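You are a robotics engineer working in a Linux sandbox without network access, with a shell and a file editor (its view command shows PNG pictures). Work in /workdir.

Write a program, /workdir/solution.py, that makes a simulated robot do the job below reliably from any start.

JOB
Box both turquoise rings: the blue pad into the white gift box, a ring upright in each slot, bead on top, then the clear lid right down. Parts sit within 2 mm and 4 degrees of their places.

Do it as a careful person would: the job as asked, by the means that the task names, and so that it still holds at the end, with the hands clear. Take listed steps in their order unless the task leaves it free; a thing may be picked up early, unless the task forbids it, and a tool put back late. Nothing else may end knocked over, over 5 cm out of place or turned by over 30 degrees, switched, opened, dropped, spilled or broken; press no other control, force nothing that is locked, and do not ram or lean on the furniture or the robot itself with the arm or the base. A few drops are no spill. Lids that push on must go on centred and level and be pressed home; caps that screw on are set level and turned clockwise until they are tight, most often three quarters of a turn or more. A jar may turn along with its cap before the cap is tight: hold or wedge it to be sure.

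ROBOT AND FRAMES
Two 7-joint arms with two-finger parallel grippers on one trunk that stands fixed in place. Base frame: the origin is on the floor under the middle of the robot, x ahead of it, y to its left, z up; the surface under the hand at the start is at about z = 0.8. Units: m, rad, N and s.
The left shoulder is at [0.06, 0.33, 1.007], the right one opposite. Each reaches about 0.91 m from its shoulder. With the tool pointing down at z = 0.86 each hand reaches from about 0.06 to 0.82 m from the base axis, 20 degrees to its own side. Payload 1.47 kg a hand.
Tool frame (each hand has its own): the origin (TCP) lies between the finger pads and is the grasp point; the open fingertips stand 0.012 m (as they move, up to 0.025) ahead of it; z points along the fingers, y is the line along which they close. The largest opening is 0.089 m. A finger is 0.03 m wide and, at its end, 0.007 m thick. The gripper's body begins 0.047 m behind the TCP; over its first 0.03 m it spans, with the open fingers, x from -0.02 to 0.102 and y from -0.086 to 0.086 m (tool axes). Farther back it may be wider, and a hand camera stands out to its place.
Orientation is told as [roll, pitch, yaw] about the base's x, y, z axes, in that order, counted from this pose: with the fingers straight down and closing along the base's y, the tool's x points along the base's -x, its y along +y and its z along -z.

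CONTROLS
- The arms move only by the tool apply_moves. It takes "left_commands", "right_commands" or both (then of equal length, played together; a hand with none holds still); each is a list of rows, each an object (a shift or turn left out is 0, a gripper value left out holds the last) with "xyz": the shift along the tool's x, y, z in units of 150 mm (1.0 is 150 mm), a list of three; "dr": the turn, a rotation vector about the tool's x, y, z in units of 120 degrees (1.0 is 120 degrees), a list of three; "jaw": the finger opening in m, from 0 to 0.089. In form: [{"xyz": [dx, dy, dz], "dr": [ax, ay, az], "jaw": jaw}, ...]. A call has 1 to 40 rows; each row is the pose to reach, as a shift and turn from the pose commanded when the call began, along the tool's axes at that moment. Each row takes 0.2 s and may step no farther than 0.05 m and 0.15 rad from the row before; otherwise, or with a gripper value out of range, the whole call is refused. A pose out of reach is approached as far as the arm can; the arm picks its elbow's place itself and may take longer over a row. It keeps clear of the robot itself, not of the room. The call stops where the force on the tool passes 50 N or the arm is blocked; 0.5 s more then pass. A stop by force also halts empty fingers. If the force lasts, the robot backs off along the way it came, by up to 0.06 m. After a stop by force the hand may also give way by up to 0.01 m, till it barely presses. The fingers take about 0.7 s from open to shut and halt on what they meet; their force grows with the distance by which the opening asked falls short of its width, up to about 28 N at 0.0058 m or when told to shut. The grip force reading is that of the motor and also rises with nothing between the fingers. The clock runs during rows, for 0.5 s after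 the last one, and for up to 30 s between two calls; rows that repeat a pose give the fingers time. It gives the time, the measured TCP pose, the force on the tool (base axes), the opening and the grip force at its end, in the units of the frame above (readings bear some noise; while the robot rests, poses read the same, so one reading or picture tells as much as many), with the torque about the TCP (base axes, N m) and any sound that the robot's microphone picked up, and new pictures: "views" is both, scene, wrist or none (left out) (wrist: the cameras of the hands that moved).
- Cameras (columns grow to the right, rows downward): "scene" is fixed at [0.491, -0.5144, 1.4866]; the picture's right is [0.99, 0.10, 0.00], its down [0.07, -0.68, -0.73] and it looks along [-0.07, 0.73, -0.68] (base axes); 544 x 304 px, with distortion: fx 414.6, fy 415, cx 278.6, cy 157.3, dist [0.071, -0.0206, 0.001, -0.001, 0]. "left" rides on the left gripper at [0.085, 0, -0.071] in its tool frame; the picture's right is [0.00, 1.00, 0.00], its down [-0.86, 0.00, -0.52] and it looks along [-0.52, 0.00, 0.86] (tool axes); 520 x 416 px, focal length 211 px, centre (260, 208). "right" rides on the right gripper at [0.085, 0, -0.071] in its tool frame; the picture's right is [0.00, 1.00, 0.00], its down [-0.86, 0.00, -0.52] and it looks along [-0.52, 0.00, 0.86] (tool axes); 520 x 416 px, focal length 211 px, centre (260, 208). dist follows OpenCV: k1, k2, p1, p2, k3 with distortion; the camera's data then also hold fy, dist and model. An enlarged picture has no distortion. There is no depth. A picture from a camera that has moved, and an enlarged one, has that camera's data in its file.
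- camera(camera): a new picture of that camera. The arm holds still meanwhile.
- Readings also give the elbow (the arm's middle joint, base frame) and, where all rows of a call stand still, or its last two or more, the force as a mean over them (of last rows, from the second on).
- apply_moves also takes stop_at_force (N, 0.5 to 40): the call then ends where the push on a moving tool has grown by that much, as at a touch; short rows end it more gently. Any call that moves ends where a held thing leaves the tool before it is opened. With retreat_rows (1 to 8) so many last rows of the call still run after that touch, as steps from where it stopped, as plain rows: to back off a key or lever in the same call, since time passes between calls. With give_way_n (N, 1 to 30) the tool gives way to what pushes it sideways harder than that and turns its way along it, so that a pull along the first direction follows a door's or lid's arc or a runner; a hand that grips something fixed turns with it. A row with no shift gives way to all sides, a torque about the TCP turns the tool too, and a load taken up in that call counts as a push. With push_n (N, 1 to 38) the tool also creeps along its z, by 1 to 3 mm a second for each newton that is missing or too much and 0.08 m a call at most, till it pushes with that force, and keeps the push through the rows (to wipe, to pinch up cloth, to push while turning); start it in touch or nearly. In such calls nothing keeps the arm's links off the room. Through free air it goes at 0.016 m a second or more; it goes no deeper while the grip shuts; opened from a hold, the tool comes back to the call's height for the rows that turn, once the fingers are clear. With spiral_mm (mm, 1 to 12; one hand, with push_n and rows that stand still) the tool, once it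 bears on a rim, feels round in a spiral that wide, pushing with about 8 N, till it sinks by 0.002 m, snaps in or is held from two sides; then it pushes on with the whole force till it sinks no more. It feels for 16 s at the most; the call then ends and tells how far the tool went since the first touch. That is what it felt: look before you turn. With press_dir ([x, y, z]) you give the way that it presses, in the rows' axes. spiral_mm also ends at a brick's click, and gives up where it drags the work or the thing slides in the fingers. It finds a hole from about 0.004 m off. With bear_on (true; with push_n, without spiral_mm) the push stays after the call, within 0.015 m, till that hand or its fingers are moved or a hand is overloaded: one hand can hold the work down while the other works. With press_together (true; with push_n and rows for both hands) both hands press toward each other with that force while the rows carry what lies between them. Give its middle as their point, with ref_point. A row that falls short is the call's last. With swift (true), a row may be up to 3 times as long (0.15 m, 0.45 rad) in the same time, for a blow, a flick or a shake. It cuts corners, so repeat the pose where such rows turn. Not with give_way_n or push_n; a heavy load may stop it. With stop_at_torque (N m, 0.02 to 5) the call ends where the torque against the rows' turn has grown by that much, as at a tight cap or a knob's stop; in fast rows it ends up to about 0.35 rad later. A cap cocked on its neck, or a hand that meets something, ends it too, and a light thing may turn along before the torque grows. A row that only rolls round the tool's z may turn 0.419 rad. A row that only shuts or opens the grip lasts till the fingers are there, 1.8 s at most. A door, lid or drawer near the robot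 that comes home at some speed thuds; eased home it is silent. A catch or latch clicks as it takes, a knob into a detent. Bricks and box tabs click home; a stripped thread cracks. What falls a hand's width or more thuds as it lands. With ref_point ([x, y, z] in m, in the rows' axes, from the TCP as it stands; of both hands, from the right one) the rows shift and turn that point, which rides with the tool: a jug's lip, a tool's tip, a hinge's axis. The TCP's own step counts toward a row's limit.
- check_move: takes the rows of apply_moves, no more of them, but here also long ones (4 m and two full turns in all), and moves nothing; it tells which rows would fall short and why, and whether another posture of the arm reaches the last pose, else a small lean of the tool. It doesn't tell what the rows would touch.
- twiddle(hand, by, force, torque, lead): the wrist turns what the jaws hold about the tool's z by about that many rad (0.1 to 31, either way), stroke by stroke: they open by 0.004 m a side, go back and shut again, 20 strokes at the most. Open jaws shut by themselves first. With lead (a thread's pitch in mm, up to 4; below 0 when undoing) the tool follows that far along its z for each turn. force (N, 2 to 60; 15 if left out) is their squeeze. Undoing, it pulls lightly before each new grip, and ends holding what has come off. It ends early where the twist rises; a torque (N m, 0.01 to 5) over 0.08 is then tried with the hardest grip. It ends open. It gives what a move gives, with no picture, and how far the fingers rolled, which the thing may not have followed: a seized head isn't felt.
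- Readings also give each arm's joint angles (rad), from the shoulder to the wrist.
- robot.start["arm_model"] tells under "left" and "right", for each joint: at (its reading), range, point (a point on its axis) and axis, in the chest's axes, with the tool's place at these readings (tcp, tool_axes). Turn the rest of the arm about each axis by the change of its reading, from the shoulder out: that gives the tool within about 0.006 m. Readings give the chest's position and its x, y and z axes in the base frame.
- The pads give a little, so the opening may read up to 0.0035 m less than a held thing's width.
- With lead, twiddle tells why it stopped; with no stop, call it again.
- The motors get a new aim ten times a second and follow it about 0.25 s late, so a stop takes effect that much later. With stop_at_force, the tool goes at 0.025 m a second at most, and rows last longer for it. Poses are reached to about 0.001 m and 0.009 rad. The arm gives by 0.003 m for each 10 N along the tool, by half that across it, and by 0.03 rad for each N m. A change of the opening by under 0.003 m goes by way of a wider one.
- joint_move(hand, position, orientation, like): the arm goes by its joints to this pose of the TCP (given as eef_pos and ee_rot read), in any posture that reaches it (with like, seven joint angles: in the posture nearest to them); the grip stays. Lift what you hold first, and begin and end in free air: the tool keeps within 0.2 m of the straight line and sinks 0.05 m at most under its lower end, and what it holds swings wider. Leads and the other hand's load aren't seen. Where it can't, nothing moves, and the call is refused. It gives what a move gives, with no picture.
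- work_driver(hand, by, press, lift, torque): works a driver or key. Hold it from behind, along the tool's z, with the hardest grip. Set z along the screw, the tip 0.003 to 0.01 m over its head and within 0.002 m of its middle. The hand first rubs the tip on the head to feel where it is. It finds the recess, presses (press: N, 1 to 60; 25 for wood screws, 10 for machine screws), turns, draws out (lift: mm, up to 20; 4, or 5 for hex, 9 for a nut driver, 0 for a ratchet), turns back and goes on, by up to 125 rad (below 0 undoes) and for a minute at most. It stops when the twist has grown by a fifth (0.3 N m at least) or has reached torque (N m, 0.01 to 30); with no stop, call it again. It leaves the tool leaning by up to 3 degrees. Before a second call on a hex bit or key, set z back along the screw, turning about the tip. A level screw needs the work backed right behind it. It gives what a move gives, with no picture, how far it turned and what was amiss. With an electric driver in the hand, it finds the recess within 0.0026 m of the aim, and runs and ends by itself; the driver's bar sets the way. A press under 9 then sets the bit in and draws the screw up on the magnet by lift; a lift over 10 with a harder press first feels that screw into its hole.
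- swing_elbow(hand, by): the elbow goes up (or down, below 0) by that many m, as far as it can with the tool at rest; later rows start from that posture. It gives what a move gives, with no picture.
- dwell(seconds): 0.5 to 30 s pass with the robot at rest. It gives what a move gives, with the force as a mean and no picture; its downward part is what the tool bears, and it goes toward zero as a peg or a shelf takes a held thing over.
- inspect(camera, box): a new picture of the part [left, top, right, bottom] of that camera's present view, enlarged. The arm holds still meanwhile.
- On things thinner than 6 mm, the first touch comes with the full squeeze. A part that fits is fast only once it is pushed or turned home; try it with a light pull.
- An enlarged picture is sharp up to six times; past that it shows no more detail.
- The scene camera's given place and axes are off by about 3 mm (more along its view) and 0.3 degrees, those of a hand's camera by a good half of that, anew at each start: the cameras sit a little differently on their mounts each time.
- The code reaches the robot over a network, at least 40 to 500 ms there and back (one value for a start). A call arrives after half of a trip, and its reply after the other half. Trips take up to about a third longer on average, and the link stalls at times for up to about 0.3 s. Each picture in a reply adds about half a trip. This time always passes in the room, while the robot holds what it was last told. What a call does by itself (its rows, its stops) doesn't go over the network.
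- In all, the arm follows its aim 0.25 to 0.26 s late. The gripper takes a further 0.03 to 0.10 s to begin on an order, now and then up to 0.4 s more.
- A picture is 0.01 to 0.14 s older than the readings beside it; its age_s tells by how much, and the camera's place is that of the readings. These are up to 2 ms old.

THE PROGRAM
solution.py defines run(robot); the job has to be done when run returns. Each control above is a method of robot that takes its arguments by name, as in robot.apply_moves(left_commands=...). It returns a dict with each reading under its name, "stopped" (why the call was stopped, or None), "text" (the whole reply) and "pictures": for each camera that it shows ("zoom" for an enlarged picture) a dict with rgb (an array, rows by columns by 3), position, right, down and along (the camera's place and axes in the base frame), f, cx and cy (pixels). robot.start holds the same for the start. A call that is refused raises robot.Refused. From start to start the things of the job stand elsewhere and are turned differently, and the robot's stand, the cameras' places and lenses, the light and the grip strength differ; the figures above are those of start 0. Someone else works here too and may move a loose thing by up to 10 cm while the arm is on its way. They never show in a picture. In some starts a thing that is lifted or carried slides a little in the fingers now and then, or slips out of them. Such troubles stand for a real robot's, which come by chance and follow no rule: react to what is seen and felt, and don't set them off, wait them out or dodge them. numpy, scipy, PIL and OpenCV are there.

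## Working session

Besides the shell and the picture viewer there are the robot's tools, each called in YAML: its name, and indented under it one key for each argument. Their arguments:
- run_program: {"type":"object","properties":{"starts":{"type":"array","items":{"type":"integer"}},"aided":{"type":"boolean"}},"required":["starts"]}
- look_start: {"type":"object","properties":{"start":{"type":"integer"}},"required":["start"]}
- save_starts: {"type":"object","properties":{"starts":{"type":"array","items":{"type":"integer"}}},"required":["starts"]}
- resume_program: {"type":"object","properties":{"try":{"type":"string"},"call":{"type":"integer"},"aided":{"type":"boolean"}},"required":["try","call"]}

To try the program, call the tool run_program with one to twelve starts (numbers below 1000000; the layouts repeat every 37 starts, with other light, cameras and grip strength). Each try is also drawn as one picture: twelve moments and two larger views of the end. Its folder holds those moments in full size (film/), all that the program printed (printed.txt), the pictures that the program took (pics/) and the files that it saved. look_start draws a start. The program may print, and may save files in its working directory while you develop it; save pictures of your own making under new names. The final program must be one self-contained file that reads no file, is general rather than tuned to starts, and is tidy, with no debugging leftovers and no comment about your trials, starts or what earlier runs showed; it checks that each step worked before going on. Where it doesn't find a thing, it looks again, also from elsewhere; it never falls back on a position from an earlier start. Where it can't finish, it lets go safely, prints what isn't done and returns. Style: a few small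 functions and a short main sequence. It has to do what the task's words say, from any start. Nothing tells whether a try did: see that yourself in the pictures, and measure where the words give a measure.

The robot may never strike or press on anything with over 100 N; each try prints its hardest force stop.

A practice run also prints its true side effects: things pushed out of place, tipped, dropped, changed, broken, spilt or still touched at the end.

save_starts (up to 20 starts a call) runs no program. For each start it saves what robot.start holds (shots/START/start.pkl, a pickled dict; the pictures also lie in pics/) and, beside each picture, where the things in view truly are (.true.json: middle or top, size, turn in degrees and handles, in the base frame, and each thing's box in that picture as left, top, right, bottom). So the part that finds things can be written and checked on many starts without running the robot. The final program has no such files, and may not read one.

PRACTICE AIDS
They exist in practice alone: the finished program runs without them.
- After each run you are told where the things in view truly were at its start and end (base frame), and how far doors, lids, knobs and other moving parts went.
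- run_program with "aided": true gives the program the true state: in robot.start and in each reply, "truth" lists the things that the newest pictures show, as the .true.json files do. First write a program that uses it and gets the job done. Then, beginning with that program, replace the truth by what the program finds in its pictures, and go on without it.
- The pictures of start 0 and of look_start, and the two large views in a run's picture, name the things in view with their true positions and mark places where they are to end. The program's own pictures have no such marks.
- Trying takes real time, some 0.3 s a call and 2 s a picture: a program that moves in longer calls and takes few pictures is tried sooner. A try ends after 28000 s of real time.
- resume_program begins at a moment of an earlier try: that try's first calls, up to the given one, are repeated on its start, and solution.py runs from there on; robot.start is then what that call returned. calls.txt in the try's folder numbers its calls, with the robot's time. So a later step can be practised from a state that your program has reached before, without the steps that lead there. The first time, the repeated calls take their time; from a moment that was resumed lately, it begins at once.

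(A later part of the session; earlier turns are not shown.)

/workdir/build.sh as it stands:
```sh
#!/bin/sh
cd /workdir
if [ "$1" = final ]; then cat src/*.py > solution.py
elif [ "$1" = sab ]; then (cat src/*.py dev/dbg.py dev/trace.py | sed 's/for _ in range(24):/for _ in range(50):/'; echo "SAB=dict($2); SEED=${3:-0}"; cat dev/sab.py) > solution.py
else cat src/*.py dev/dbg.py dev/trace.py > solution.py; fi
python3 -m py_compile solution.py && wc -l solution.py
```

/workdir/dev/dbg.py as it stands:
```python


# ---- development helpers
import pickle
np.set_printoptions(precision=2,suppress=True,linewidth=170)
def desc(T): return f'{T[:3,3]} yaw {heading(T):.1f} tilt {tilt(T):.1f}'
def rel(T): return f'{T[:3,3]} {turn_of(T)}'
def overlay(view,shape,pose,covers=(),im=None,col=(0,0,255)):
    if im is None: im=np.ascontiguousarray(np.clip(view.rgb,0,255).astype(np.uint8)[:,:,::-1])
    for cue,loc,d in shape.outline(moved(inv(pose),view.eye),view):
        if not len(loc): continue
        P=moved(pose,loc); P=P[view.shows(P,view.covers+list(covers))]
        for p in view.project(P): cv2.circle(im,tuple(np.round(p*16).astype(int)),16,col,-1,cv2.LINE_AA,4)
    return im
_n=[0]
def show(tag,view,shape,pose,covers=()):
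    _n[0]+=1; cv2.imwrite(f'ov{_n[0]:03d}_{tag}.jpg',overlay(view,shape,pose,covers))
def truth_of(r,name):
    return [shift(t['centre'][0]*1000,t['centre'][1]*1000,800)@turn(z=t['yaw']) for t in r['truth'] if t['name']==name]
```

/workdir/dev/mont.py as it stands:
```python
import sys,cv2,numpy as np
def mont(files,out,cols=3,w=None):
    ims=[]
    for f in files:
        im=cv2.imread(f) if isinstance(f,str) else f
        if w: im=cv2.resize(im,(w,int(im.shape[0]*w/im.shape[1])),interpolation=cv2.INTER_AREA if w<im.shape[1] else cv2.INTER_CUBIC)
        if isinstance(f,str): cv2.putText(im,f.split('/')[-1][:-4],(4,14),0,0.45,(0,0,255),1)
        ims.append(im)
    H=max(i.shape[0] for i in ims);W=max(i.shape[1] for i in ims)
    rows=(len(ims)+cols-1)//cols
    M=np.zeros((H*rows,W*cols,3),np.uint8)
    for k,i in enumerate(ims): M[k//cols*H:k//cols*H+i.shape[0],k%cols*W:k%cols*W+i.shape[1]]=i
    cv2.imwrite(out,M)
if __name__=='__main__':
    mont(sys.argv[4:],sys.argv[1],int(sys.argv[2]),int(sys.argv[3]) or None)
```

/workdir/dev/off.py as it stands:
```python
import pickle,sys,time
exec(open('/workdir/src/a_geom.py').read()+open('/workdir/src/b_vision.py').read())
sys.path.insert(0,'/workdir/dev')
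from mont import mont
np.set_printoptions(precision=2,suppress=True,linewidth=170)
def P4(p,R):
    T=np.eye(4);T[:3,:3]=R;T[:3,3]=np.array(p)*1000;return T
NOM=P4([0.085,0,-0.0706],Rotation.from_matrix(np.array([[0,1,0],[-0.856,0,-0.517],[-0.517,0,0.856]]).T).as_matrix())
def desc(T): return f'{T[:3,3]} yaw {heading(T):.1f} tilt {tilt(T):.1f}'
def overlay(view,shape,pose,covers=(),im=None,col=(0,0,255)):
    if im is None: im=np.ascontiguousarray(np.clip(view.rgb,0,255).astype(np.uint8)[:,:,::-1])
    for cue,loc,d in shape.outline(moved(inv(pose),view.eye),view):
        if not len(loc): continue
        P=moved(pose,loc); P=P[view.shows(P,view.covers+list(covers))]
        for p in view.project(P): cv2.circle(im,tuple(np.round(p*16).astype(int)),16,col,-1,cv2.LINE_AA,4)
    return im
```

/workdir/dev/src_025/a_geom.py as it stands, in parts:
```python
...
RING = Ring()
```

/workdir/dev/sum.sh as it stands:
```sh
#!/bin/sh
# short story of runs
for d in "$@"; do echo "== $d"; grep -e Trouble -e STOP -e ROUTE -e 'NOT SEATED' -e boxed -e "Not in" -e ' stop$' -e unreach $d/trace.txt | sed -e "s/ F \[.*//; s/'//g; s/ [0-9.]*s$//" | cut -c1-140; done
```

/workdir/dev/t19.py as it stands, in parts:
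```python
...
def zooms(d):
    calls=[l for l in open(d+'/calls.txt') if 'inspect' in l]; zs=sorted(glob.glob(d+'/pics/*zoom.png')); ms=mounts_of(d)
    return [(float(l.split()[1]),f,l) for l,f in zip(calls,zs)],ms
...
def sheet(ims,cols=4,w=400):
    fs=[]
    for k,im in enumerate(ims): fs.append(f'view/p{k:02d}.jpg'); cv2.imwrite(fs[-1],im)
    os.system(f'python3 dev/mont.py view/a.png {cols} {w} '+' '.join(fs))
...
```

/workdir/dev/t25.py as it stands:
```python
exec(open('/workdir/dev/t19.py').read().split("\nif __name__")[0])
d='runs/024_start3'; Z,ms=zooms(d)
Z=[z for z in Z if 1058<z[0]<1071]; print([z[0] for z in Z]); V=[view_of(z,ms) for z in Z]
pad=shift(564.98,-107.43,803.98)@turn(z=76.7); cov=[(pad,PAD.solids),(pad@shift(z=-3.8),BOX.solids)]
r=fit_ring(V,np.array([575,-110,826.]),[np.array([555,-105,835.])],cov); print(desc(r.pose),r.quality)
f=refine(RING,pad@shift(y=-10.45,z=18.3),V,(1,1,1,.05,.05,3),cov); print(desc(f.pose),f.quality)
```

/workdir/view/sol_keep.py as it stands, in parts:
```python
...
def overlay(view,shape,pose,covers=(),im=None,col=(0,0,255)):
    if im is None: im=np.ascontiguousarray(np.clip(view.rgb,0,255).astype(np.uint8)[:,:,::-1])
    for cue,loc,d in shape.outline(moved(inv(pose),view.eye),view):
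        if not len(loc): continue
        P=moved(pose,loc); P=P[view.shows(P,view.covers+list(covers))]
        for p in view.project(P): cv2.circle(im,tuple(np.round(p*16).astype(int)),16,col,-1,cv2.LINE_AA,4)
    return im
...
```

```bash
cd /workdir && grep -c inspect runs/024_start3/calls.txt; ls runs/024_start3/pics/*zoom.png | wc -l; ls runs/024_start3/pics | tail -5; sed -n 1,30p dev/ds.py; cat runs/024_start3/pics/$(ls runs/024_start3/pics | grep zoom.json | tail -1)
```

```text
190
190
975_zoom.png
987_zoom.json
987_zoom.png
988_zoom.json
988_zoom.png
# dataset of upright ring view pairs from old runs
exec(open('/workdir/dev/off.py').read())
import glob,re,json,os
def nums(s): return np.array(s.split(),float)
def load_view(f,mount,opening=88):
    j=json.load(open(f[:-3]+'json')); cam=P4(j['position'],Rotation.from_matrix(np.array([j['right'],j['down'],j['along']]).T).as_matrix())
    tool=cam@inv(NOM); cam=cam.copy(); cam[:3,3]=moved(tool,mount)
    j['rgb']=cv2.imread(f)[:,:,::-1]
    return (j,cam,tool,opening)
if __name__=='__main__':
  data=[]
  for d in sorted(glob.glob('runs/01[3-6]_*')):
    if not os.path.exists(d+'/trace.txt'): continue
    st=int(d.split('start')[1])%37
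    tr=json.load(open(f'shots/{st}/pics/000_scene.true.json')); tr=tr if isinstance(tr,list) else tr['things']
    zt=[float(l.split()[1]) for l in open(d+'/calls.txt') if 'inspect' in l]; zs=sorted(glob.glob(d+'/pics/*zoom.png'))
    if len(zt)!=len(zs): print('skip',d,len(zt),len(zs)); continue
    mounts=[];pad=None;holder=None
    for l in open(d+'/trace.txt'):
        T=float(l[1:l.index(']')]); B=re.findall(r'\[([^\]]*)\]',l)
        if ' cal ' in l: mounts.append(nums(B[1]))
        for nm in('pad','holder'):
            if f'fit {nm} ' in l:
                p=shift(*nums(B[1]))@turn(z=float(l.split('yaw')[1].split()[0]))
                if nm=='pad': pad=p
                else: holder=p
        if 'fit ring [' in l and 'tilt 0.' in l and float(l.split(' q ')[1].split()[0])>.75:
            pose=shift(*nums(B[1]))@turn(z=float(l.split('yaw')[1].split()[0]))
            k=max(i for i,t in enumerate(zt) if t<=T+1)
            covers=[(p,s.solids) for p,s in((pad,PAD),(holder,HOLDER)) if p is not None]
{"position": [0.5538, -0.1038, 0.9984], "right": [0.9634, -0.267, 0.0232], "down": [-0.2536, -0.9364, -0.2428], "along": [0.0866, 0.228, -0.9698], "f": 811.3, "cx": 235.0, "cy": -15.4, "age_s": 0.025}
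```

```bash
cd /workdir && sed -i "s#zs=sorted(glob.glob(d+'/pics/\*zoom.png')); ms#zs=sorted(glob.glob(d+'/pics/*zoom.png'),key=lambda f:int(os.path.basename(f).split('_')[0])); ms#" dev/t19.py && cat >> dev/t25.py <<'EOF'
sheet([overlay(v,RING,p) for p in(r.pose,f.pose) for v in V],2,520)
EOF
python3 dev/t25.py
```

```text
[1063.2, 1069.3]
[ 575.   -110.    823.34] yaw 75.4 tilt 0.0 0.8796296296296297
[ 575.02 -110.02  823.28] yaw 76.3 tilt 0.0 0.8888888888888888
```

```bash
cd /workdir && ./build.sh sab "ring=3" 1
```

```text
1615 solution.py
```

run_program:
  starts: [17,21,23,26]
  aided: true

```text
start 17: the program ran to its end; ended at 1001 s after 647 calls; force stops 0; side effects: none; picture: runs/025_start17/film.png
truly, at the start (base frame, m): gift box middle [0.679, 0.048, 0.809], turned 36.0 degrees; slotted pad middle [0.499, 0.089, 0.81], turned 123.0 degrees; turquoise ring middle [0.513, -0.049, 0.82], turned -84.0 degrees; turquoise ring middle [0.587, 0.094, 0.813], turned -48.0 degrees; clear lid middle [0.637, -0.137, 0.817], turned -167.0 degrees; ring holder middle [0.534, -0.047, 0.809], turned -84.0 degrees; side nippers middle [0.476, -0.394, 0.806], turned 92.0 degrees; side nippers handle middle [0.514, -0.399, 0.806], turned to 25.0 degrees (shut 25.0, open 0.0); lamp shade middle [0.617, -0.493, 1.149], turned to 0.0 degrees (shut -40.0, open 40.0); drying cloth middle [0.551, 0.253, 0.801]; round-nose pliers middle [0.704, -0.374, 0.805], turned -32.0 degrees; round-nose pliers handle middle [0.674, -0.4, 0.806], turned to 18.3 degrees (shut 18.0, open 0.0)
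truly, at the end (base frame, m): gift box middle [0.682, 0.049, 0.809], turned 36.0 degrees; slotted pad middle [0.682, 0.049, 0.814], turned 127.0 degrees; turquoise ring middle [0.691, 0.056, 0.826], turned 128.0 degrees; turquoise ring middle [0.673, 0.043, 0.826], turned -53.0 degrees; clear lid middle [0.682, 0.049, 0.829], turned 126.0 degrees; side nippers middle [0.476, -0.394, 0.806], turned 92.0 degrees; side nippers handle middle [0.514, -0.399, 0.806], turned to 25.0 degrees (shut 25.0, open 0.0); drying cloth middle [0.551, 0.253, 0.801]; lamp shade middle [0.617, -0.493, 1.149], turned to 0.0 degrees (shut -40.0, open 40.0); ring holder middle [0.533, -0.047, 0.809], turned -83.0 degrees; round-nose pliers handle middle [0.674, -0.4, 0.806], turned to 18.3 degrees (shut 18.0, open 0.0); round-nose pliers middle [0.704, -0.374, 0.805], turned -32.0 degrees; flat-nose pliers middle [0.689, -0.482, 0.805], turned -6.0 degrees; crimping pliers handle middle [0.546, -0.618, 0.805], turned to 15.8 degrees (shut 16.0, open 0.0)
truly, parts that move: side nippers handle turns from 25 (shut) to 0 (open) degrees: 25 at the start, 25 to 25 on the way, 25 at the end; lamp shade turns from -40 (shut) to 40 (open) degrees: 0 at the start, 0 to 0 on the way, 0 at the end; round-nose pliers handle turns from 18 (shut) to 0 (open) degrees: 18.3 at the start, 18.3 to 18.3 on the way, 18.3 at the end; crimping pliers handle turns from 16 (shut) to 0 (open) degrees: 15.8 at the start, 15.8 to 15.8 on the way, 15.8 at the end
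[170] Trouble: sabotage ring 2
[329] Trouble: sabotage ring 1
[434] Trouble: sabotage ring 0
[1001] Both rings are boxed.

start 21: the program ran to its end; ended at 1552 s after 844 calls; force stops 0; side effects: none; picture: runs/025_start21/film.png
truly, at the start (base frame, m): gift box middle [0.664, 0.007, 0.809], turned -119.0 degrees; slotted pad middle [0.519, 0.103, 0.81], turned -56.0 degrees; turquoise ring middle [0.43, 0.061, 0.813], turned -57.0 degrees; turquoise ring middle [0.448, -0.078, 0.813], turned -135.0 degrees; clear lid middle [0.559, -0.074, 0.817], turned -94.0 degrees; ring holder middle [0.47, -0.017, 0.809], turned -90.0 degrees; side nippers middle [0.476, -0.394, 0.806], turned 92.0 degrees; side nippers handle middle [0.514, -0.399, 0.806], turned to 25.0 degrees (shut 25.0, open 0.0); drying cloth middle [0.551, 0.253, 0.801]; round-nose pliers middle [0.704, -0.374, 0.805], turned -32.0 degrees; round-nose pliers handle middle [0.674, -0.4, 0.806], turned to 18.3 degrees (shut 18.0, open 0.0)
truly, at the end (base frame, m): gift box middle [0.603, 0.062, 0.809], turned -136.0 degrees; slotted pad middle [0.603, 0.062, 0.814], turned -136.0 degrees; turquoise ring middle [0.596, 0.069, 0.826], turned 43.0 degrees; turquoise ring middle [0.61, 0.054, 0.826], turned 43.0 degrees; clear lid middle [0.603, 0.062, 0.829], turned -136.0 degrees; side nippers middle [0.476, -0.394, 0.806], turned 92.0 degrees; side nippers handle middle [0.514, -0.399, 0.806], turned to 25.0 degrees (shut 25.0, open 0.0); drying cloth middle [0.551, 0.253, 0.801]; ring holder middle [0.47, -0.016, 0.809], turned -92.0 degrees; round-nose pliers handle middle [0.674, -0.4, 0.806], turned to 18.3 degrees (shut 18.0, open 0.0); crimping pliers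 middle [0.548, -0.588, 0.805], turned 10.0 degrees; round-nose pliers middle [0.704, -0.374, 0.805], turned -32.0 degrees; flat-nose pliers middle [0.689, -0.482, 0.805], turned -6.0 degrees; crimping pliers handle middle [0.546, -0.618, 0.805], turned to 15.8 degrees (shut 16.0, open 0.0)
truly, parts that move: side nippers handle turns from 25 (shut) to 0 (open) degrees: 25 at the start, 25 to 25 on the way, 25 at the end; round-nose pliers handle turns from 18 (shut) to 0 (open) degrees: 18.3 at the start, 18.3 to 18.3 on the way, 18.3 at the end; crimping pliers handle turns from 16 (shut) to 0 (open) degrees: 15.8 at the start, 15.8 to 15.8 on the way, 15.8 at the end
[235] Trouble: sabotage ring 2
[358] Trouble: sabotage ring 1
[594] Trouble: sabotage ring 0
[694] Trouble: the left hand met something or lost its load
[1023] Trouble: the first ring would not go into its place
[1552] Both rings are boxed.

start 23: the program ran to its end; ended at 1122 s after 589 calls; force stops 0; side effects: none; picture: runs/025_start23/film.png
truly, at the start (base frame, m): gift box middle [0.578, -0.012, 0.809], turned -95.0 degrees; slotted pad middle [0.672, 0.004, 0.81], turned 50.0 degrees; turquoise ring middle [0.408, -0.107, 0.813], turned 162.0 degrees; turquoise ring middle [0.442, 0.118, 0.813], turned 43.0 degrees; clear lid middle [0.553, -0.109, 0.817], turned 115.0 degrees; ring holder middle [0.47, 0.033, 0.809], turned -90.0 degrees; lamp shade middle [0.617, -0.443, 1.149], turned to 0.0 degrees (shut -40.0, open 40.0); side nippers middle [0.477, -0.344, 0.806], turned 92.0 degrees; side nippers handle middle [0.514, -0.349, 0.806], turned to 25.0 degrees (shut 25.0, open 0.0); drying cloth middle [0.551, 0.303, 0.801]
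truly, at the end (base frame, m): gift box middle [0.575, -0.012, 0.809], turned -93.0 degrees; slotted pad middle [0.575, -0.012, 0.814], turned -93.0 degrees; turquoise ring middle [0.565, -0.012, 0.826], turned 87.0 degrees; turquoise ring middle [0.585, -0.013, 0.826], turned -93.0 degrees; clear lid middle [0.576, -0.012, 0.829], turned 87.0 degrees; side nippers middle [0.477, -0.344, 0.806], turned 92.0 degrees; side nippers handle middle [0.514, -0.349, 0.806], turned to 25.0 degrees (shut 25.0, open 0.0); drying cloth middle [0.551, 0.303, 0.801]; ring holder middle [0.468, 0.033, 0.809], turned -90.0 degrees; crimping pliers middle [0.548, -0.538, 0.805], turned 10.0 degrees; round-nose pliers handle middle [0.674, -0.349, 0.806], turned to 18.3 degrees (shut 18.0, open 0.0); crimping pliers handle middle [0.547, -0.567, 0.805], turned to 15.8 degrees (shut 16.0, open 0.0); round-nose pliers middle [0.704, -0.324, 0.805], turned -32.0 degrees; flat-nose pliers middle [0.689, -0.432, 0.805], turned -6.0 degrees; flat-nose pliers handle middle [0.676, -0.463, 0.806], turned to 13.4 degrees (shut 13.0, open 0.0)
truly, parts that move: lamp shade turns from -40 (shut) to 40 (open) degrees: 0 at the start, 0 to 0 on the way, 0 at the end; side nippers handle turns from 25 (shut) to 0 (open) degrees: 25 at the start, 25 to 25 on the way, 25 at the end; round-nose pliers handle turns from 18 (shut) to 0 (open) degrees: 18.3 at the start, 18.3 to 18.3 on the way, 18.3 at the end; crimping pliers handle turns from 16 (shut) to 0 (open) degrees: 15.8 at the start, 15.8 to 15.8 on the way, 15.8 at the end; flat-nose pliers handle turns from 13 (shut) to 0 (open) degrees: 13.4 at the start, 13.4 to 13.4 on the way, 13.4 at the end
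[105] Trouble: the pad is not where it was
[330] Trouble: sabotage ring 2
[431] Trouble: sabotage ring 1
[676] Trouble: sabotage ring 0
[1122] Both rings are boxed.

start 26: the program ran to its end; ended at 1190 s after 716 calls; force stops 0; side effects: none; picture: runs/025_start26/film.png
truly, at the start (base frame, m): gift box middle [0.655, 0.045, 0.809], turned 54.0 degrees; slotted pad middle [0.478, 0.045, 0.81], turned 170.0 degrees; turquoise ring middle [0.548, -0.078, 0.813], turned -151.0 degrees; turquoise ring middle [0.616, -0.017, 0.813], turned -5.0 degrees; clear lid middle [0.701, -0.068, 0.817], turned 86.0 degrees; drying cloth middle [0.601, 0.253, 0.801]; ring holder middle [0.52, -0.017, 0.809], turned -90.0 degrees; side nippers middle [0.527, -0.394, 0.806], turned 92.0 degrees; side nippers handle middle [0.564, -0.399, 0.806], turned to 25.0 degrees (shut 25.0, open 0.0)
truly, at the end (base frame, m): gift box middle [0.656, 0.045, 0.809], turned 52.0 degrees; slotted pad middle [0.655, 0.045, 0.814], turned -128.0 degrees; turquoise ring middle [0.647, 0.052, 0.826], turned -128.0 degrees; turquoise ring middle [0.664, 0.039, 0.826], turned 51.0 degrees; clear lid middle [0.655, 0.045, 0.829], turned 142.0 degrees; side nippers middle [0.527, -0.394, 0.806], turned 92.0 degrees; side nippers handle middle [0.564, -0.399, 0.806], turned to 25.0 degrees (shut 25.0, open 0.0); drying cloth middle [0.604, 0.25, 0.801]; lamp shade middle [0.667, -0.493, 1.149], turned to 0.0 degrees (shut -40.0, open 40.0); ring holder middle [0.518, -0.014, 0.809], turned -94.0 degrees
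truly, parts that move: side nippers handle turns from 25 (shut) to 0 (open) degrees: 25 at the start, 25 to 25 on the way, 25 at the end; round-nose pliers handle turns from 18 (shut) to 0 (open) degrees: 18.3 at the start, 18.3 to 18.3 on the way, 18.3 at the end; lamp shade turns from -40 (shut) to 40 (open) degrees: 0 at the start, 0 to 0 on the way, 0 at the end
[179] Trouble: sabotage ring 2
[303] Trouble: sabotage ring 1
[600] Trouble: sabotage ring 0
[1190] Both rings are boxed.
```

```bash
cd /workdir; sh dev/sum.sh runs/025_start17 runs/025_start21 runs/025_start23 runs/025_start26
```

```text
== runs/025_start17
[86] ROUTE pad left to box cost 10.6 w 45 gc 0.0 open 53 [(tw151 ln4 st412), (tw150 ln3 st593)]
[133] ROUTE first ring left to pad cost 3.3 w 11 gc 0.0 open 19 [(tw136 ln4 st505), (tw151 ln4 st585)]
[170] STOP sabotage ring 9 [667.12  32.12 856.76] [(turquoise, [0.656, 0.096, 0.804], -174.0, 81), (turquoise, [0.587, 0.094, 0.813], -48.0,
[170] Trouble: sabotage ring 2
[226]   unreachable left [(tw116 ln0 st564), (tw31 ln0 st493)]
[226]   unreachable left [(tw116 ln0 st564), (tw61 ln0 st491)]
[226]   unreachable left [(tw116 ln0 st564), (tw91 ln0 st488)]
[226] ROUTE first ring left to None cost 66.3 w 19.6 gc 15 open 27.6 [(tw116 ln0 st564), (tw272 ln0 st488)]
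[281]    feel [-0.36  0.36  1.85]
[294] ROUTE second ring left to pad cost 3.6 w 11 gc 0.0 open 19 [(tw156 ln4 st486), (tw151 ln4 st585)]
[329] STOP sabotage ring 7 [675.16  35.79 857.77] []
[329] Trouble: sabotage ring 1
[399] ROUTE first ring left to pad cost 48.5 w 15 gc 23 open 23 [(tw90 ln51 st517), (tw63 ln30 st546)]
[434] STOP sabotage ring 26 [670.12  15.14 854.68] [(turquoise, [0.644, -0.066, 0.804], -135.0, 81)]
[434] Trouble: sabotage ring 0
[501] ROUTE second ring left to None cost 317.9 w 19.6 gc 12 open 27.6 [(tw18 ln10 st519), (tw122 ln10 st544)]
[570]   unreachable right [(tw126 ln47 st441), (tw272 ln24 st572)]
[570] ROUTE second ring right to None cost 133.3 w 19.6 gc 14 open 27.6 [(tw126 ln47 st441), (tw94 ln24 st587)]
[637] ROUTE second ring right to ring holder cost 84.2 w 15 gc 23 open 23 [(tw93 ln51 st584), (tw24 ln30 st374)]
[679]    feel [ 0.1  -0.72  5.84]
[702] ROUTE second ring left to pad cost 3.3 w 11 gc 0.0 open 19 [(tw135 ln4 st533), (tw151 ln4 st586)]
[738]    feel [-0.33  1.13  2.36]
[749] ROUTE first ring left to ring holder cost 87.1 w 15 gc 27 open 23 [(tw168 ln51 st456), (tw47 ln30 st429)]
[833] ROUTE first ring left to pad cost 35.4 w 11 gc 6.0 open 19 [(tw137 ln3 st552), (tw149 ln50 st462)]
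[934] ROUTE lid right to box cost 7.5 w 58 gc 0.0 open 66 [(tw95 ln15 st533), (tw175 ln15 st585)]
[973]    feel [ 1.05 -0.39  1.77]
[1001] Both rings are boxed.
== runs/025_start21
[145] ROUTE pad left to box cost 1.4 w 45 gc 0.0 open 53 [(tw149 ln0 st440), (tw86 ln0 st542)]
[201] ROUTE first ring left to pad cost 0.3 w 11 gc 0.0 open 19 [(tw91 ln0 st494), (tw86 ln0 st554)]
[235] STOP sabotage ring 27 [640.5   39.14 855.31] [(turquoise, [0.659, 0.094, 0.813], 14.0, 175)]
[235] Trouble: sabotage ring 2
[327] ROUTE second ring left to pad cost 1.1 w 11 gc 0.0 open 19 [(tw157 ln0 st390), (tw86 ln0 st554)]
[358] STOP sabotage ring 11 [607.09  51.54 854.17] [(turquoise, [0.712, 0.053, 0.813], -12.0, 175), (turquoise, [0.659, 0.094, 0.813], 14.0,
[358] Trouble: sabotage ring 1
[475] ROUTE first ring left to None cost 100.7 w 19.6 gc 14 open 27.6 [(tw123 ln48 st472), (tw270 ln24 st473)]
[527]    feel [-0.72 -0.49  0.81]
[553] ROUTE first ring right to pad cost 49.0 w 15 gc 23 open 23 [(tw150 ln51 st372), (tw67 ln30 st549)]
[594] STOP sabotage ring 28 [571.23  61.98 856.54] [(turquoise, [0.544, 0.023, 0.804], -15.0, 81)]
[594] Trouble: sabotage ring 0
[666] ROUTE second ring left to None cost 105.2 w 19.6 gc 14 open 27.6 [(tw96 ln46 st609), (tw267 ln24 st459)]
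[694]   STOP stopped in row 1 (left hand): the held thing left the tool; the commanded pose is now the  14.1 [713.8  69.2 878.7] yaw 72.2 ti
[694] Trouble: the left hand met something or lost its load
[782] ROUTE first ring right to pad cost 62.6 w 15 gc 27 open 23 [(tw141 ln46 st394), (tw67 ln35 st544)]
[825]    feel [-0.37 -0.11  9.63]
[828]    feel [-0.47  0.09  7.93]
[848]    feel [-0.32  0.13 10.8 ]
[850]    feel [ 0.18  0.73 10.6 ]
[867]    feel [ 0.12  0.31 10.5 ]
[870]    feel [-0.38  0.01 10.1 ]
[890]    feel [0.23 0.11 9.11]
[893]    feel [-0.07 -0.59  7.41]
[913]    feel [-0.15  0.14 10.4 ]
[916]    feel [0.95 0.84 8.8 ]
[941]    feel [-0.45  0.21  9.16]
[944]    feel [1.35 0.21 6.46]
[980]    feel [ 0.55 -0.65  9.85]
[982]    feel [ 0.55 -0.05  9.75]
[1000]    feel [0.14 0.52 9.43]
[1002]    feel [ 0.94 -0.38  8.93]
[1021]    feel [ 0.17 -0.06 10.18]
[1023]    feel [ 0.17  0.14 10.28]
[1023] Trouble: the first ring would not go into its place
[1049]    feel [0.76 1.01 4.69]
[1099] ROUTE second ring left to None cost 64.3 w 19.6 gc 14 open 27.6 [(tw143 ln3 st560), (tw150 ln0 st439)]
[1174] ROUTE second ring right to pad cost 48.1 w 15 gc 23 open 23 [(tw100 ln51 st510), (tw81 ln30 st586)]
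[1261] ROUTE first ring right to ring holder cost 87.3 w 15 gc 23 open 23 [(tw135 ln51 st404), (tw37 ln30 st354)]
[1314]    feel [ 0.68 -0.39  5.58]
[1342] ROUTE first ring left to pad cost 16.7 w 11 gc 0.0 open 19 [(tw126 ln0 st485), (tw71 ln0 st548)]
[1390]    feel [ 0.33 -0.02 12.2 ]
[1392]    feel [ 0.63 -0.02 12.1 ]
[1415]    feel [ 0.79 -0.02  1.63]
[1480] ROUTE lid left to box cost 0.8 w 58 gc 0.0 open 66 [(tw124 ln0 st570), (tw72 ln0 st538)]
[1524]    feel [-0.11 -0.02  1.45]
[1552] Both rings are boxed.
== runs/025_start23
[97] ROUTE pad left to box cost 6.9 w 45 gc 0.0 open 53 [(tw167 ln7 st586), (tw28 ln8 st585)]
[105] Trouble: the pad is not where it was
[218] ROUTE pad left to box cost 9.2 w 45 gc 0.0 open 53 [(tw165 ln7 st596), (tw28 ln8 st584)]
[297] ROUTE second ring left to pad cost 0.7 w 11 gc 0.0 open 19 [(tw72 ln0 st370), (tw118 ln0 st561)]
[330] STOP sabotage ring 16 [600.58  -5.07 855.24] []
[330] Trouble: sabotage ring 2
[402] ROUTE first ring right to pad cost 1.1 w 11 gc 0.0 open 19 [(tw50 ln0 st347), (tw125 ln0 st547)]
[431] STOP sabotage ring 29 [561.15  -0.11 855.28] [(turquoise, [0.572, 0.004, 0.828], 100.0, 81)]
[431] Trouble: sabotage ring 1
[472] NOT SEATED first ring [ 18.63 -13.57  -5.61] [80.61  9.6  10.9 ]
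[489] ROUTE first ring right to None cost 69.2 w 19.6 gc 14 open 31.6 [(tw24 ln0 st540), (tw99 ln0 st574)]
[527]    feel [ 0.12 -0.17  1.77]
[557] ROUTE second ring right to None cost 99.0 w 19.6 gc 14 open 27.6 [(tw188 ln47 st386), (tw105 ln24 st590)]
[609]    feel [-0.04 -0.29  0.93]
[641] ROUTE second ring right to pad cost 48.7 w 15 gc 23 open 23 [(tw104 ln51 st524), (tw37 ln30 st419)]
[676] STOP sabotage ring 28 [582.84 -32.93 855.56] [(turquoise, [0.564, 0.075, 0.804], 31.0, 81), (turquoise, [0.609, -0.067, 0.804], 108.0,
[676] Trouble: sabotage ring 0
[748] ROUTE first ring right to pad cost 49.1 w 15 gc 23 open 23 [(tw96 ln51 st577), (tw37 ln30 st419)]
[804] ROUTE second ring right to None cost 105.4 w 25.5 gc 20 open 33.5 [(tw96 ln0 st536), (tw38 ln0 st576)]
[851]    feel [0.16 0.54 1.95]
[884] ROUTE second ring right to ring holder cost 84.4 w 15 gc 23 open 23 [(tw128 ln51 st468), (tw41 ln30 st391)]
[929]    feel [-0.36  0.36  1.08]
[955] ROUTE second ring left to pad cost 15.9 w 11 gc 0.0 open 19 [(tw124 ln0 st455), (tw116 ln0 st561)]
[1000]    feel [-0.25  0.01  2.94]
[1052] ROUTE lid right to box cost 0.6 w 58 gc 0.0 open 66 [(tw89 ln0 st469), (tw126 ln0 st539)]
[1090]    feel [ 0.32 -0.06  2.05]
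[1092]    feel [1.1 0.9 5.1]
[1122] Both rings are boxed.
== runs/025_start26
[89] ROUTE pad left to box cost 5.6 w 45 gc 0.0 open 53 [(tw114 ln0 st436), (tw169 ln0 st590)]
[143]   unreachable left [(tw27 ln0 st584), (tw79 ln0 st581)]
[143] ROUTE first ring left to pad cost 1.9 w 11 gc 0.0 open 19 [(tw207 ln0 st584), (tw79 ln0 st581)]
[179] STOP sabotage ring 9 [640.28  44.83 857.26] []
[179] Trouble: sabotage ring 2
[270] ROUTE second ring left to pad cost 0.8 w 11 gc 0.0 open 19 [(tw68 ln0 st566), (tw79 ln0 st581)]
[303] STOP sabotage ring 37 [639.88  86.89 855.66] [(turquoise, [0.712, 0.146, 0.804], 178.0, 81)]
[303] Trouble: sabotage ring 1
[393]   unreachable left [(tw158 ln49 st434), (tw268 ln24 st486)]
[393]   unreachable left [(tw158 ln49 st434), (tw238 ln24 st542)]
[393]   unreachable left [(tw158 ln49 st434), (tw209 ln24 st582)]
[393] ROUTE first ring left to None cost 104.4 w 19.6 gc 14 open 27.6 [(tw158 ln49 st434), (tw179 ln24 st596)]
[483]   unreachable right [(tw253 ln51 st510), (tw70 ln29 st588)]
[483]   unreachable right [(tw253 ln46 st510), (tw70 ln34 st584)]
[483] ROUTE first ring left to ring holder cost 85.1 w 15 gc 23 open 23 [(tw176 ln51 st303), (tw36 ln30 st413)]
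[536]    feel [-0.06 -0.41  6.84]
[538]    feel [ 1.74 -0.01  6.24]
[561]    feel [ 0.27 -0.25  3.09]
[574] ROUTE first ring left to pad cost 0.7 w 11 gc 0.0 open 19 [(tw124 ln0 st523), (tw79 ln0 st581)]
[600] STOP sabotage ring 36 [611.33  56.16 855.3 ] [(turquoise, [0.603, 0.055, 0.804], 124.0, 81)]
[600] Trouble: sabotage ring 0
[662] ROUTE first ring left to None cost 72.0 w 25.5 gc 22 open 33.5 [(tw151 ln0 st528), (tw58 ln0 st482)]
[711]    feel [-0.26  0.12  1.32]
[725] ROUTE second ring left to None cost 69.3 w 19.6 gc 15 open 27.6 [(tw102 ln0 st603), (tw154 ln0 st588)]
[778]    feel [0.37 0.91 1.27]
[800] ROUTE second ring right to pad cost 48.7 w 15 gc 23 open 23 [(tw86 ln51 st586), (tw70 ln30 st588)]
[882] NOT SEATED second ring [-0.16  0.02  0.26] [ 0.    0.   -3.88]
[882] ROUTE second ring left to pad cost 0.7 w 11 gc 0.0 open 19 [(tw73 ln0 st581), (tw76 ln0 st581)]
[928]    feel [ 0.28 -0.23  2.53]
[967] ROUTE first ring right to ring holder cost 84.3 w 15 gc 23 open 23 [(tw97 ln51 st540), (tw34 ln30 st389)]
[1015]    feel [0.03 0.03 1.32]
[1038] ROUTE first ring left to pad cost 20.7 w 11 gc 0.0 open 19 [(tw123 ln0 st522), (tw78 ln0 st601)]
[1079]    feel [-0.12 -0.96  3.03]
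[1126] ROUTE lid right to box cost 7.3 w 58 gc 0.0 open 66 [(tw206 ln12 st573), (tw158 ln12 st585)]
[1190] Both rings are boxed.
```

```bash
cd /workdir && awk -F'[][]' '$2>=694 && $2<=1060' runs/025_start21/trace.txt | cut -c1-170 | head -70; ls runs/025_start21 | grep -e held -e hover | tr '\n' ' '
```

```text
[694]   STOP stopped in row 1 (left hand): the held thing left the tool; the commanded pose is now the  14.1 [713.8  69.2 878.7] yaw 72.2 tilt 47.0
[694] Trouble: the left hand met something or lost its load
[726]   fit ring [654.58 166.08 804.92] yaw 38.1 tilt 84.5 [662.42 156.04 806.14] q 0.9 1.8s
[739]   fit box [608.48  59.64 800.28] yaw 60.1 tilt 0.1 q 0.82 2 c0.84 1.0s ov74
[739]   fit pad [608.52  59.69 803.82] yaw 60.6 tilt 0.2 q 0.8 2 c0.82 2.4s ov75
[739] SEATED pad [ 0.06 -0.02 -0.26] [0.12 0.16 0.5 ]
[753]   fit ring [544.61  25.63 803.61] yaw 164.0 tilt 81.0 [541.12  13.47 805.6 ] q 0.79 2.3s
[766]   fit box [608.35  59.98 800.36] yaw 60.3 tilt 0.0 q 0.74 2 c0.77 1.3s ov78
[774]   fit box [608.53  60.21 800.38] yaw 60.1 tilt 0.0 q 0.71 2 c0.86 1.0s ov79
[782] ROUTE first ring right to pad cost 62.6 w 15 gc 27 open 23 ['(tw141 ln46 st394)', '(tw67 ln35 st544)'] 0.2s
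[796]    feel [-0.65 -0.59  0.26] F [-0.3 -0.4  0. ] 
[798]    feel [ 0.15 -1.39  0.56] F [-0.5  0.1 -0.3] 
[804]    settle [-0.45 -0.19 -0.24] 0.29
[805]  took first ring 15.100000000000001
[817]   in hand [ 0.23 -0.07 -0.37] [-0.04 -0.02 -0.02] q 0.82 open 15.100000000000001
[817]   fit pad [608.92  59.64 804.02] yaw 60.5 tilt 0.4 q 0.87 1 c0.83 1.3s ov82
[823]    feel [-0.07 -0.11  0.03] F [-0.7  0.6  0.3] 
[823]    settle [-0.07 -0.11  0.03] 0.14
[825]    feel [-0.37 -0.11  9.63] F [0.5 0.2 1.9] stop
[828]    feel [-0.47  0.09  7.93] F [-0.2 -0.2  0.2] stop
[833]   in hand [0.25 0.22 0.19] [-0.28 -2.99  4.01] q 0.88 open 15.100000000000001
[833]   fit pad [608.52  58.96 803.94] yaw 55.7 tilt 0.2 q 0.86 1 c0.83 1.7s ov84
[845]    feel [-0.32 -0.67  1.  ] F [-0.5  0.6  0.5] 
[846]    settle [-0.12  0.23 -0.1 ] 0.38
[848]    feel [-0.32  0.13 10.8 ] F [ 0.7 -0.1  1.3] stop
[850]    feel [ 0.18  0.73 10.6 ] F [0.2 0.1 1.6] stop
[856]   in hand [ 0.04  0.05 -0.06] [-0.07  0.   -0.01] q 0.85 open 15.100000000000001
[856]   fit pad [608.68  60.02 804.01] yaw 55.6 tilt 0.3 q 0.87 1 c0.83 1.5s ov86
[862]    feel [-0.88 -0.79 -0.9 ] F [0.7 0.6 0.8] 
[866]    settle [-0.18  0.01 -0.7 ] 0.27
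[867]    feel [ 0.12  0.31 10.5 ] F [ 0.6 -0.7  0.6] stop
[870]    feel [-0.38  0.01 10.1 ] F [0.3 0.9 1.4] stop
[875]   in hand [ 0.27 -0.13  0.13] [-0.14  0.2  -1.03] q 0.8 open 15.100000000000001
[875]   fit pad [606.93  59.56 804.09] yaw 55.8 tilt 0.2 q 0.87 1 c0.83 2.8s ov88
[886]    feel [-0.17 -0.59 -0.39] F [-0.4  0.1 -0.2] 
[888]    settle [ 0.13 -0.09 -0.59] 0.28
[890]    feel [0.23 0.11 9.11] F [1.1 0.3 1.2] stop
[893]    feel [-0.07 -0.59  7.41] F [0.3 0.8 0.3] stop
[898]   in hand [ 0.15 -0.02  0.12] [-0.02 -0.09 -0.02] q 0.82 open 15.100000000000001
[898]   fit pad [605.78  58.43 804.02] yaw 51.5 tilt 0.2 q 0.86 1 c0.77 1.6s ov90
[905]    feel [ 0.15 -0.46  0.5 ] F [ 0.  -0.9 -0.2] 
[911]    settle [-0.45  0.04  0.1 ] 0.26
[913]    feel [-0.15  0.14 10.4 ] F [0.6 0.2 1. ] stop
[916]    feel [0.95 0.84 8.8 ] F [ 0.2 -0.2 -0.3] stop
[921]   in hand [ 0.27 -0.05  0.12] [-0.05 -0.06 -0.01] q 0.73 open 15.100000000000001
[921]   fit pad [604.59  59.38 803.7 ] yaw 48.4 tilt 0.3 q 0.83 1 c0.74 1.3s ov92
[931]    feel [-0.75 -1.29 -0.44] F [ 0.3  0.  -0.7] 
[939]    settle [-0.25 -0.09  0.06] 0.14
[941]    feel [-0.45  0.21  9.16] F [ 0.8 -0.6  0.6] stop
[944]    feel [1.35 0.21 6.46] F [ 0.1 -0.9  0.9] stop
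[949]   in hand [-0.2  -0.01  0.04] [-0.01 -0.04  0.  ] q 0.73 open 15.100000000000001
[949]   fit pad [604.9   59.46 804.16] yaw 46.1 tilt 0.3 q 0.83 1 c0.73 1.6s ov94
[962]    feel [-0.95 -1.05  0.85] F [ 0.2 -0.7  0.6] 
[978]    settle [-0.65  0.05  0.05] 0.3
[980]    feel [ 0.55 -0.65  9.85] F [-0.3 -0.5  0.2] stop
[982]    feel [ 0.55 -0.05  9.75] F [ 0.3 -0.6  2.3] stop
[988]   in hand [-0.06 -0.06  0.03] [-0.02  0.01 -0.  ] q 0.66 open 15.100000000000001
[988]   fit pad [603.84  60.36 803.91] yaw 46.1 tilt 0.1 q 0.82 1 c0.70 1.5s ov96
[998]    feel [ 0.14  0.02 -0.27] F [-0.1 -0.2  0. ] 
[998]    settle [ 0.14  0.02 -0.27] 0.5
[1000]    feel [0.14 0.52 9.43] F [ 0.3 -0.2  0.9] stop
[1002]    feel [ 0.94 -0.38  8.93] F [ 0.1 -0.3  1.6] stop
[1008]   in hand [-0.24 -0.08  0.1 ] [-0.15  4.76 -4.61] q 0.78 open 15.100000000000001
[1008]   fit pad [603.91  61.45 803.97] yaw 46.3 tilt 0.2 q 0.82 1 c0.66 1.5s ov98
[1019]    feel [-0.13 -0.26  0.28] F [0.5 0.6 0.2] 
[1019]    settle [-0.13 -0.26  0.28] 0.23
[1021]    feel [ 0.17 -0.06 10.18] F [ 1.  -0.6  1.1] stop
[1023]    feel [ 0.17  0.14 10.28] F [-0.4  0.1  0.8] stop
[1023] Trouble: the first ring would not go into its place
[1038]    feel [-0.64  1.21 -0.01] F [ 1.2 -0.5 -0.7] 
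held1008.pkl held1130.pkl held1507.pkl held513.pkl held921.pkl held949.pkl held988.pkl ov016_held.jpg ov020_hover.jpg ov032_hover.jpg ov055_hover.jpg ov056_held.jpg ov059_hover.jpg ov071_hover.jpg ov080_hover.jpg ov081_held.jpg ov083_held.jpg ov085_held.jpg ov087_held.jpg ov089_held.jpg ov091_held.jpg ov093_held.jpg ov095_held.jpg ov097_held.jpg ov104_hover.jpg ov105_held.jpg ov108_hover.jpg ov109_held.jpg ov116_hover.jpg ov117_held.jpg ov121_hover.jpg ov122_held.jpg ov124_held.jpg ov134_held.jpg 
```

```bash
cd /workdir && cd runs/025_start21 && python3 ../../dev/mont.py ../../view/a.png 4 400 ov080_hover.jpg ov081_held.jpg ov082_pad.jpg ov083_held.jpg ov084_pad.jpg ov085_held.jpg ov091_held.jpg ov095_held.jpg ov097_held.jpg ov098_pad.jpg ov109_held.jpg ov117_held.jpg
```

```text
(no output)
```

View /workdir/view/a.png

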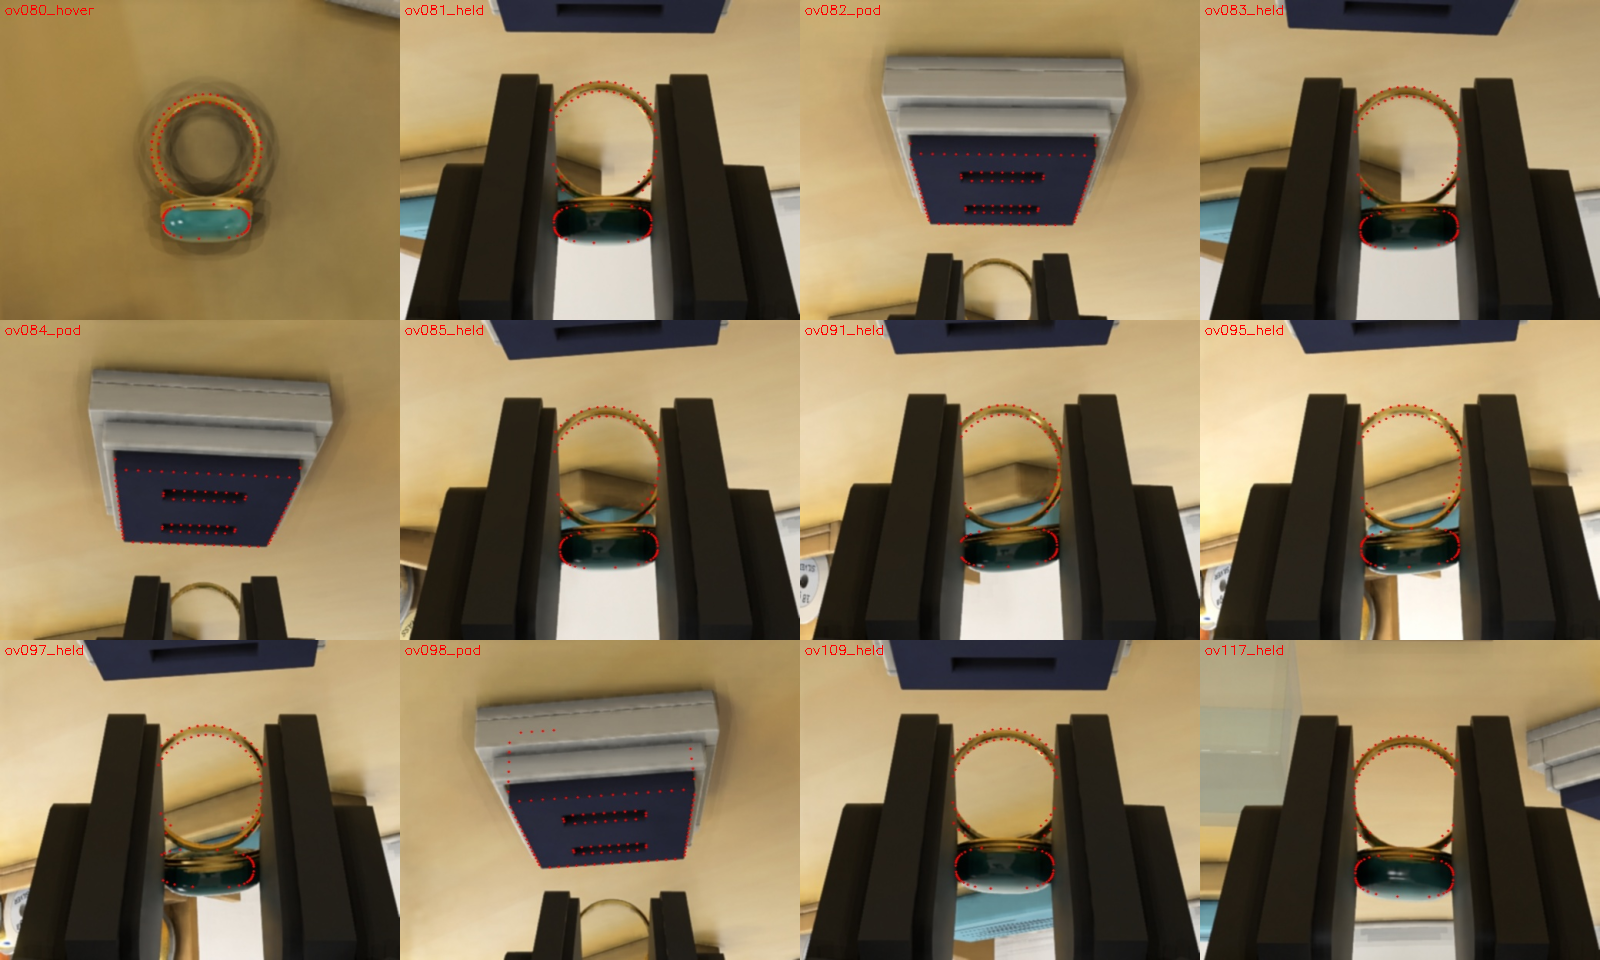

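```bash
cd /workdir && python3 dev/t5.py | cut -c1-200 | grep -v "^[0-9]* pad>box:[^ ]* fir>pad:[^ ]* sec>pad:[^ ]* lid>box:[^ ]* [0-9]*s$"; ./build.sh
```

```text
9 pad>box:rw45c3l4/4 fir>rin:rw15c49l51/30 fir>pad:rw11c1l0/0 sec>pad:rw11c15l0/0 lid>box:rw58c1l0/0 1s
22 pad>box:lw45c3l4/4 fir>pad:lw11c3l5/5 sec>tab:lw20c16l0/0 sec>rin:lw15c47l51/30 sec>pad:lw11c19l5/5 lid>box:lw58c3l4/4 4s
24 pad>box:rw45c4l4/4 fir>pad:rw11c4l5/5 sec>tab:rw20c21l0/0 sec>rin:rw15c47l51/30 sec>pad:rw11c19l5/5 lid>box:rw58c4l4/4 4s
1589 solution.py
```

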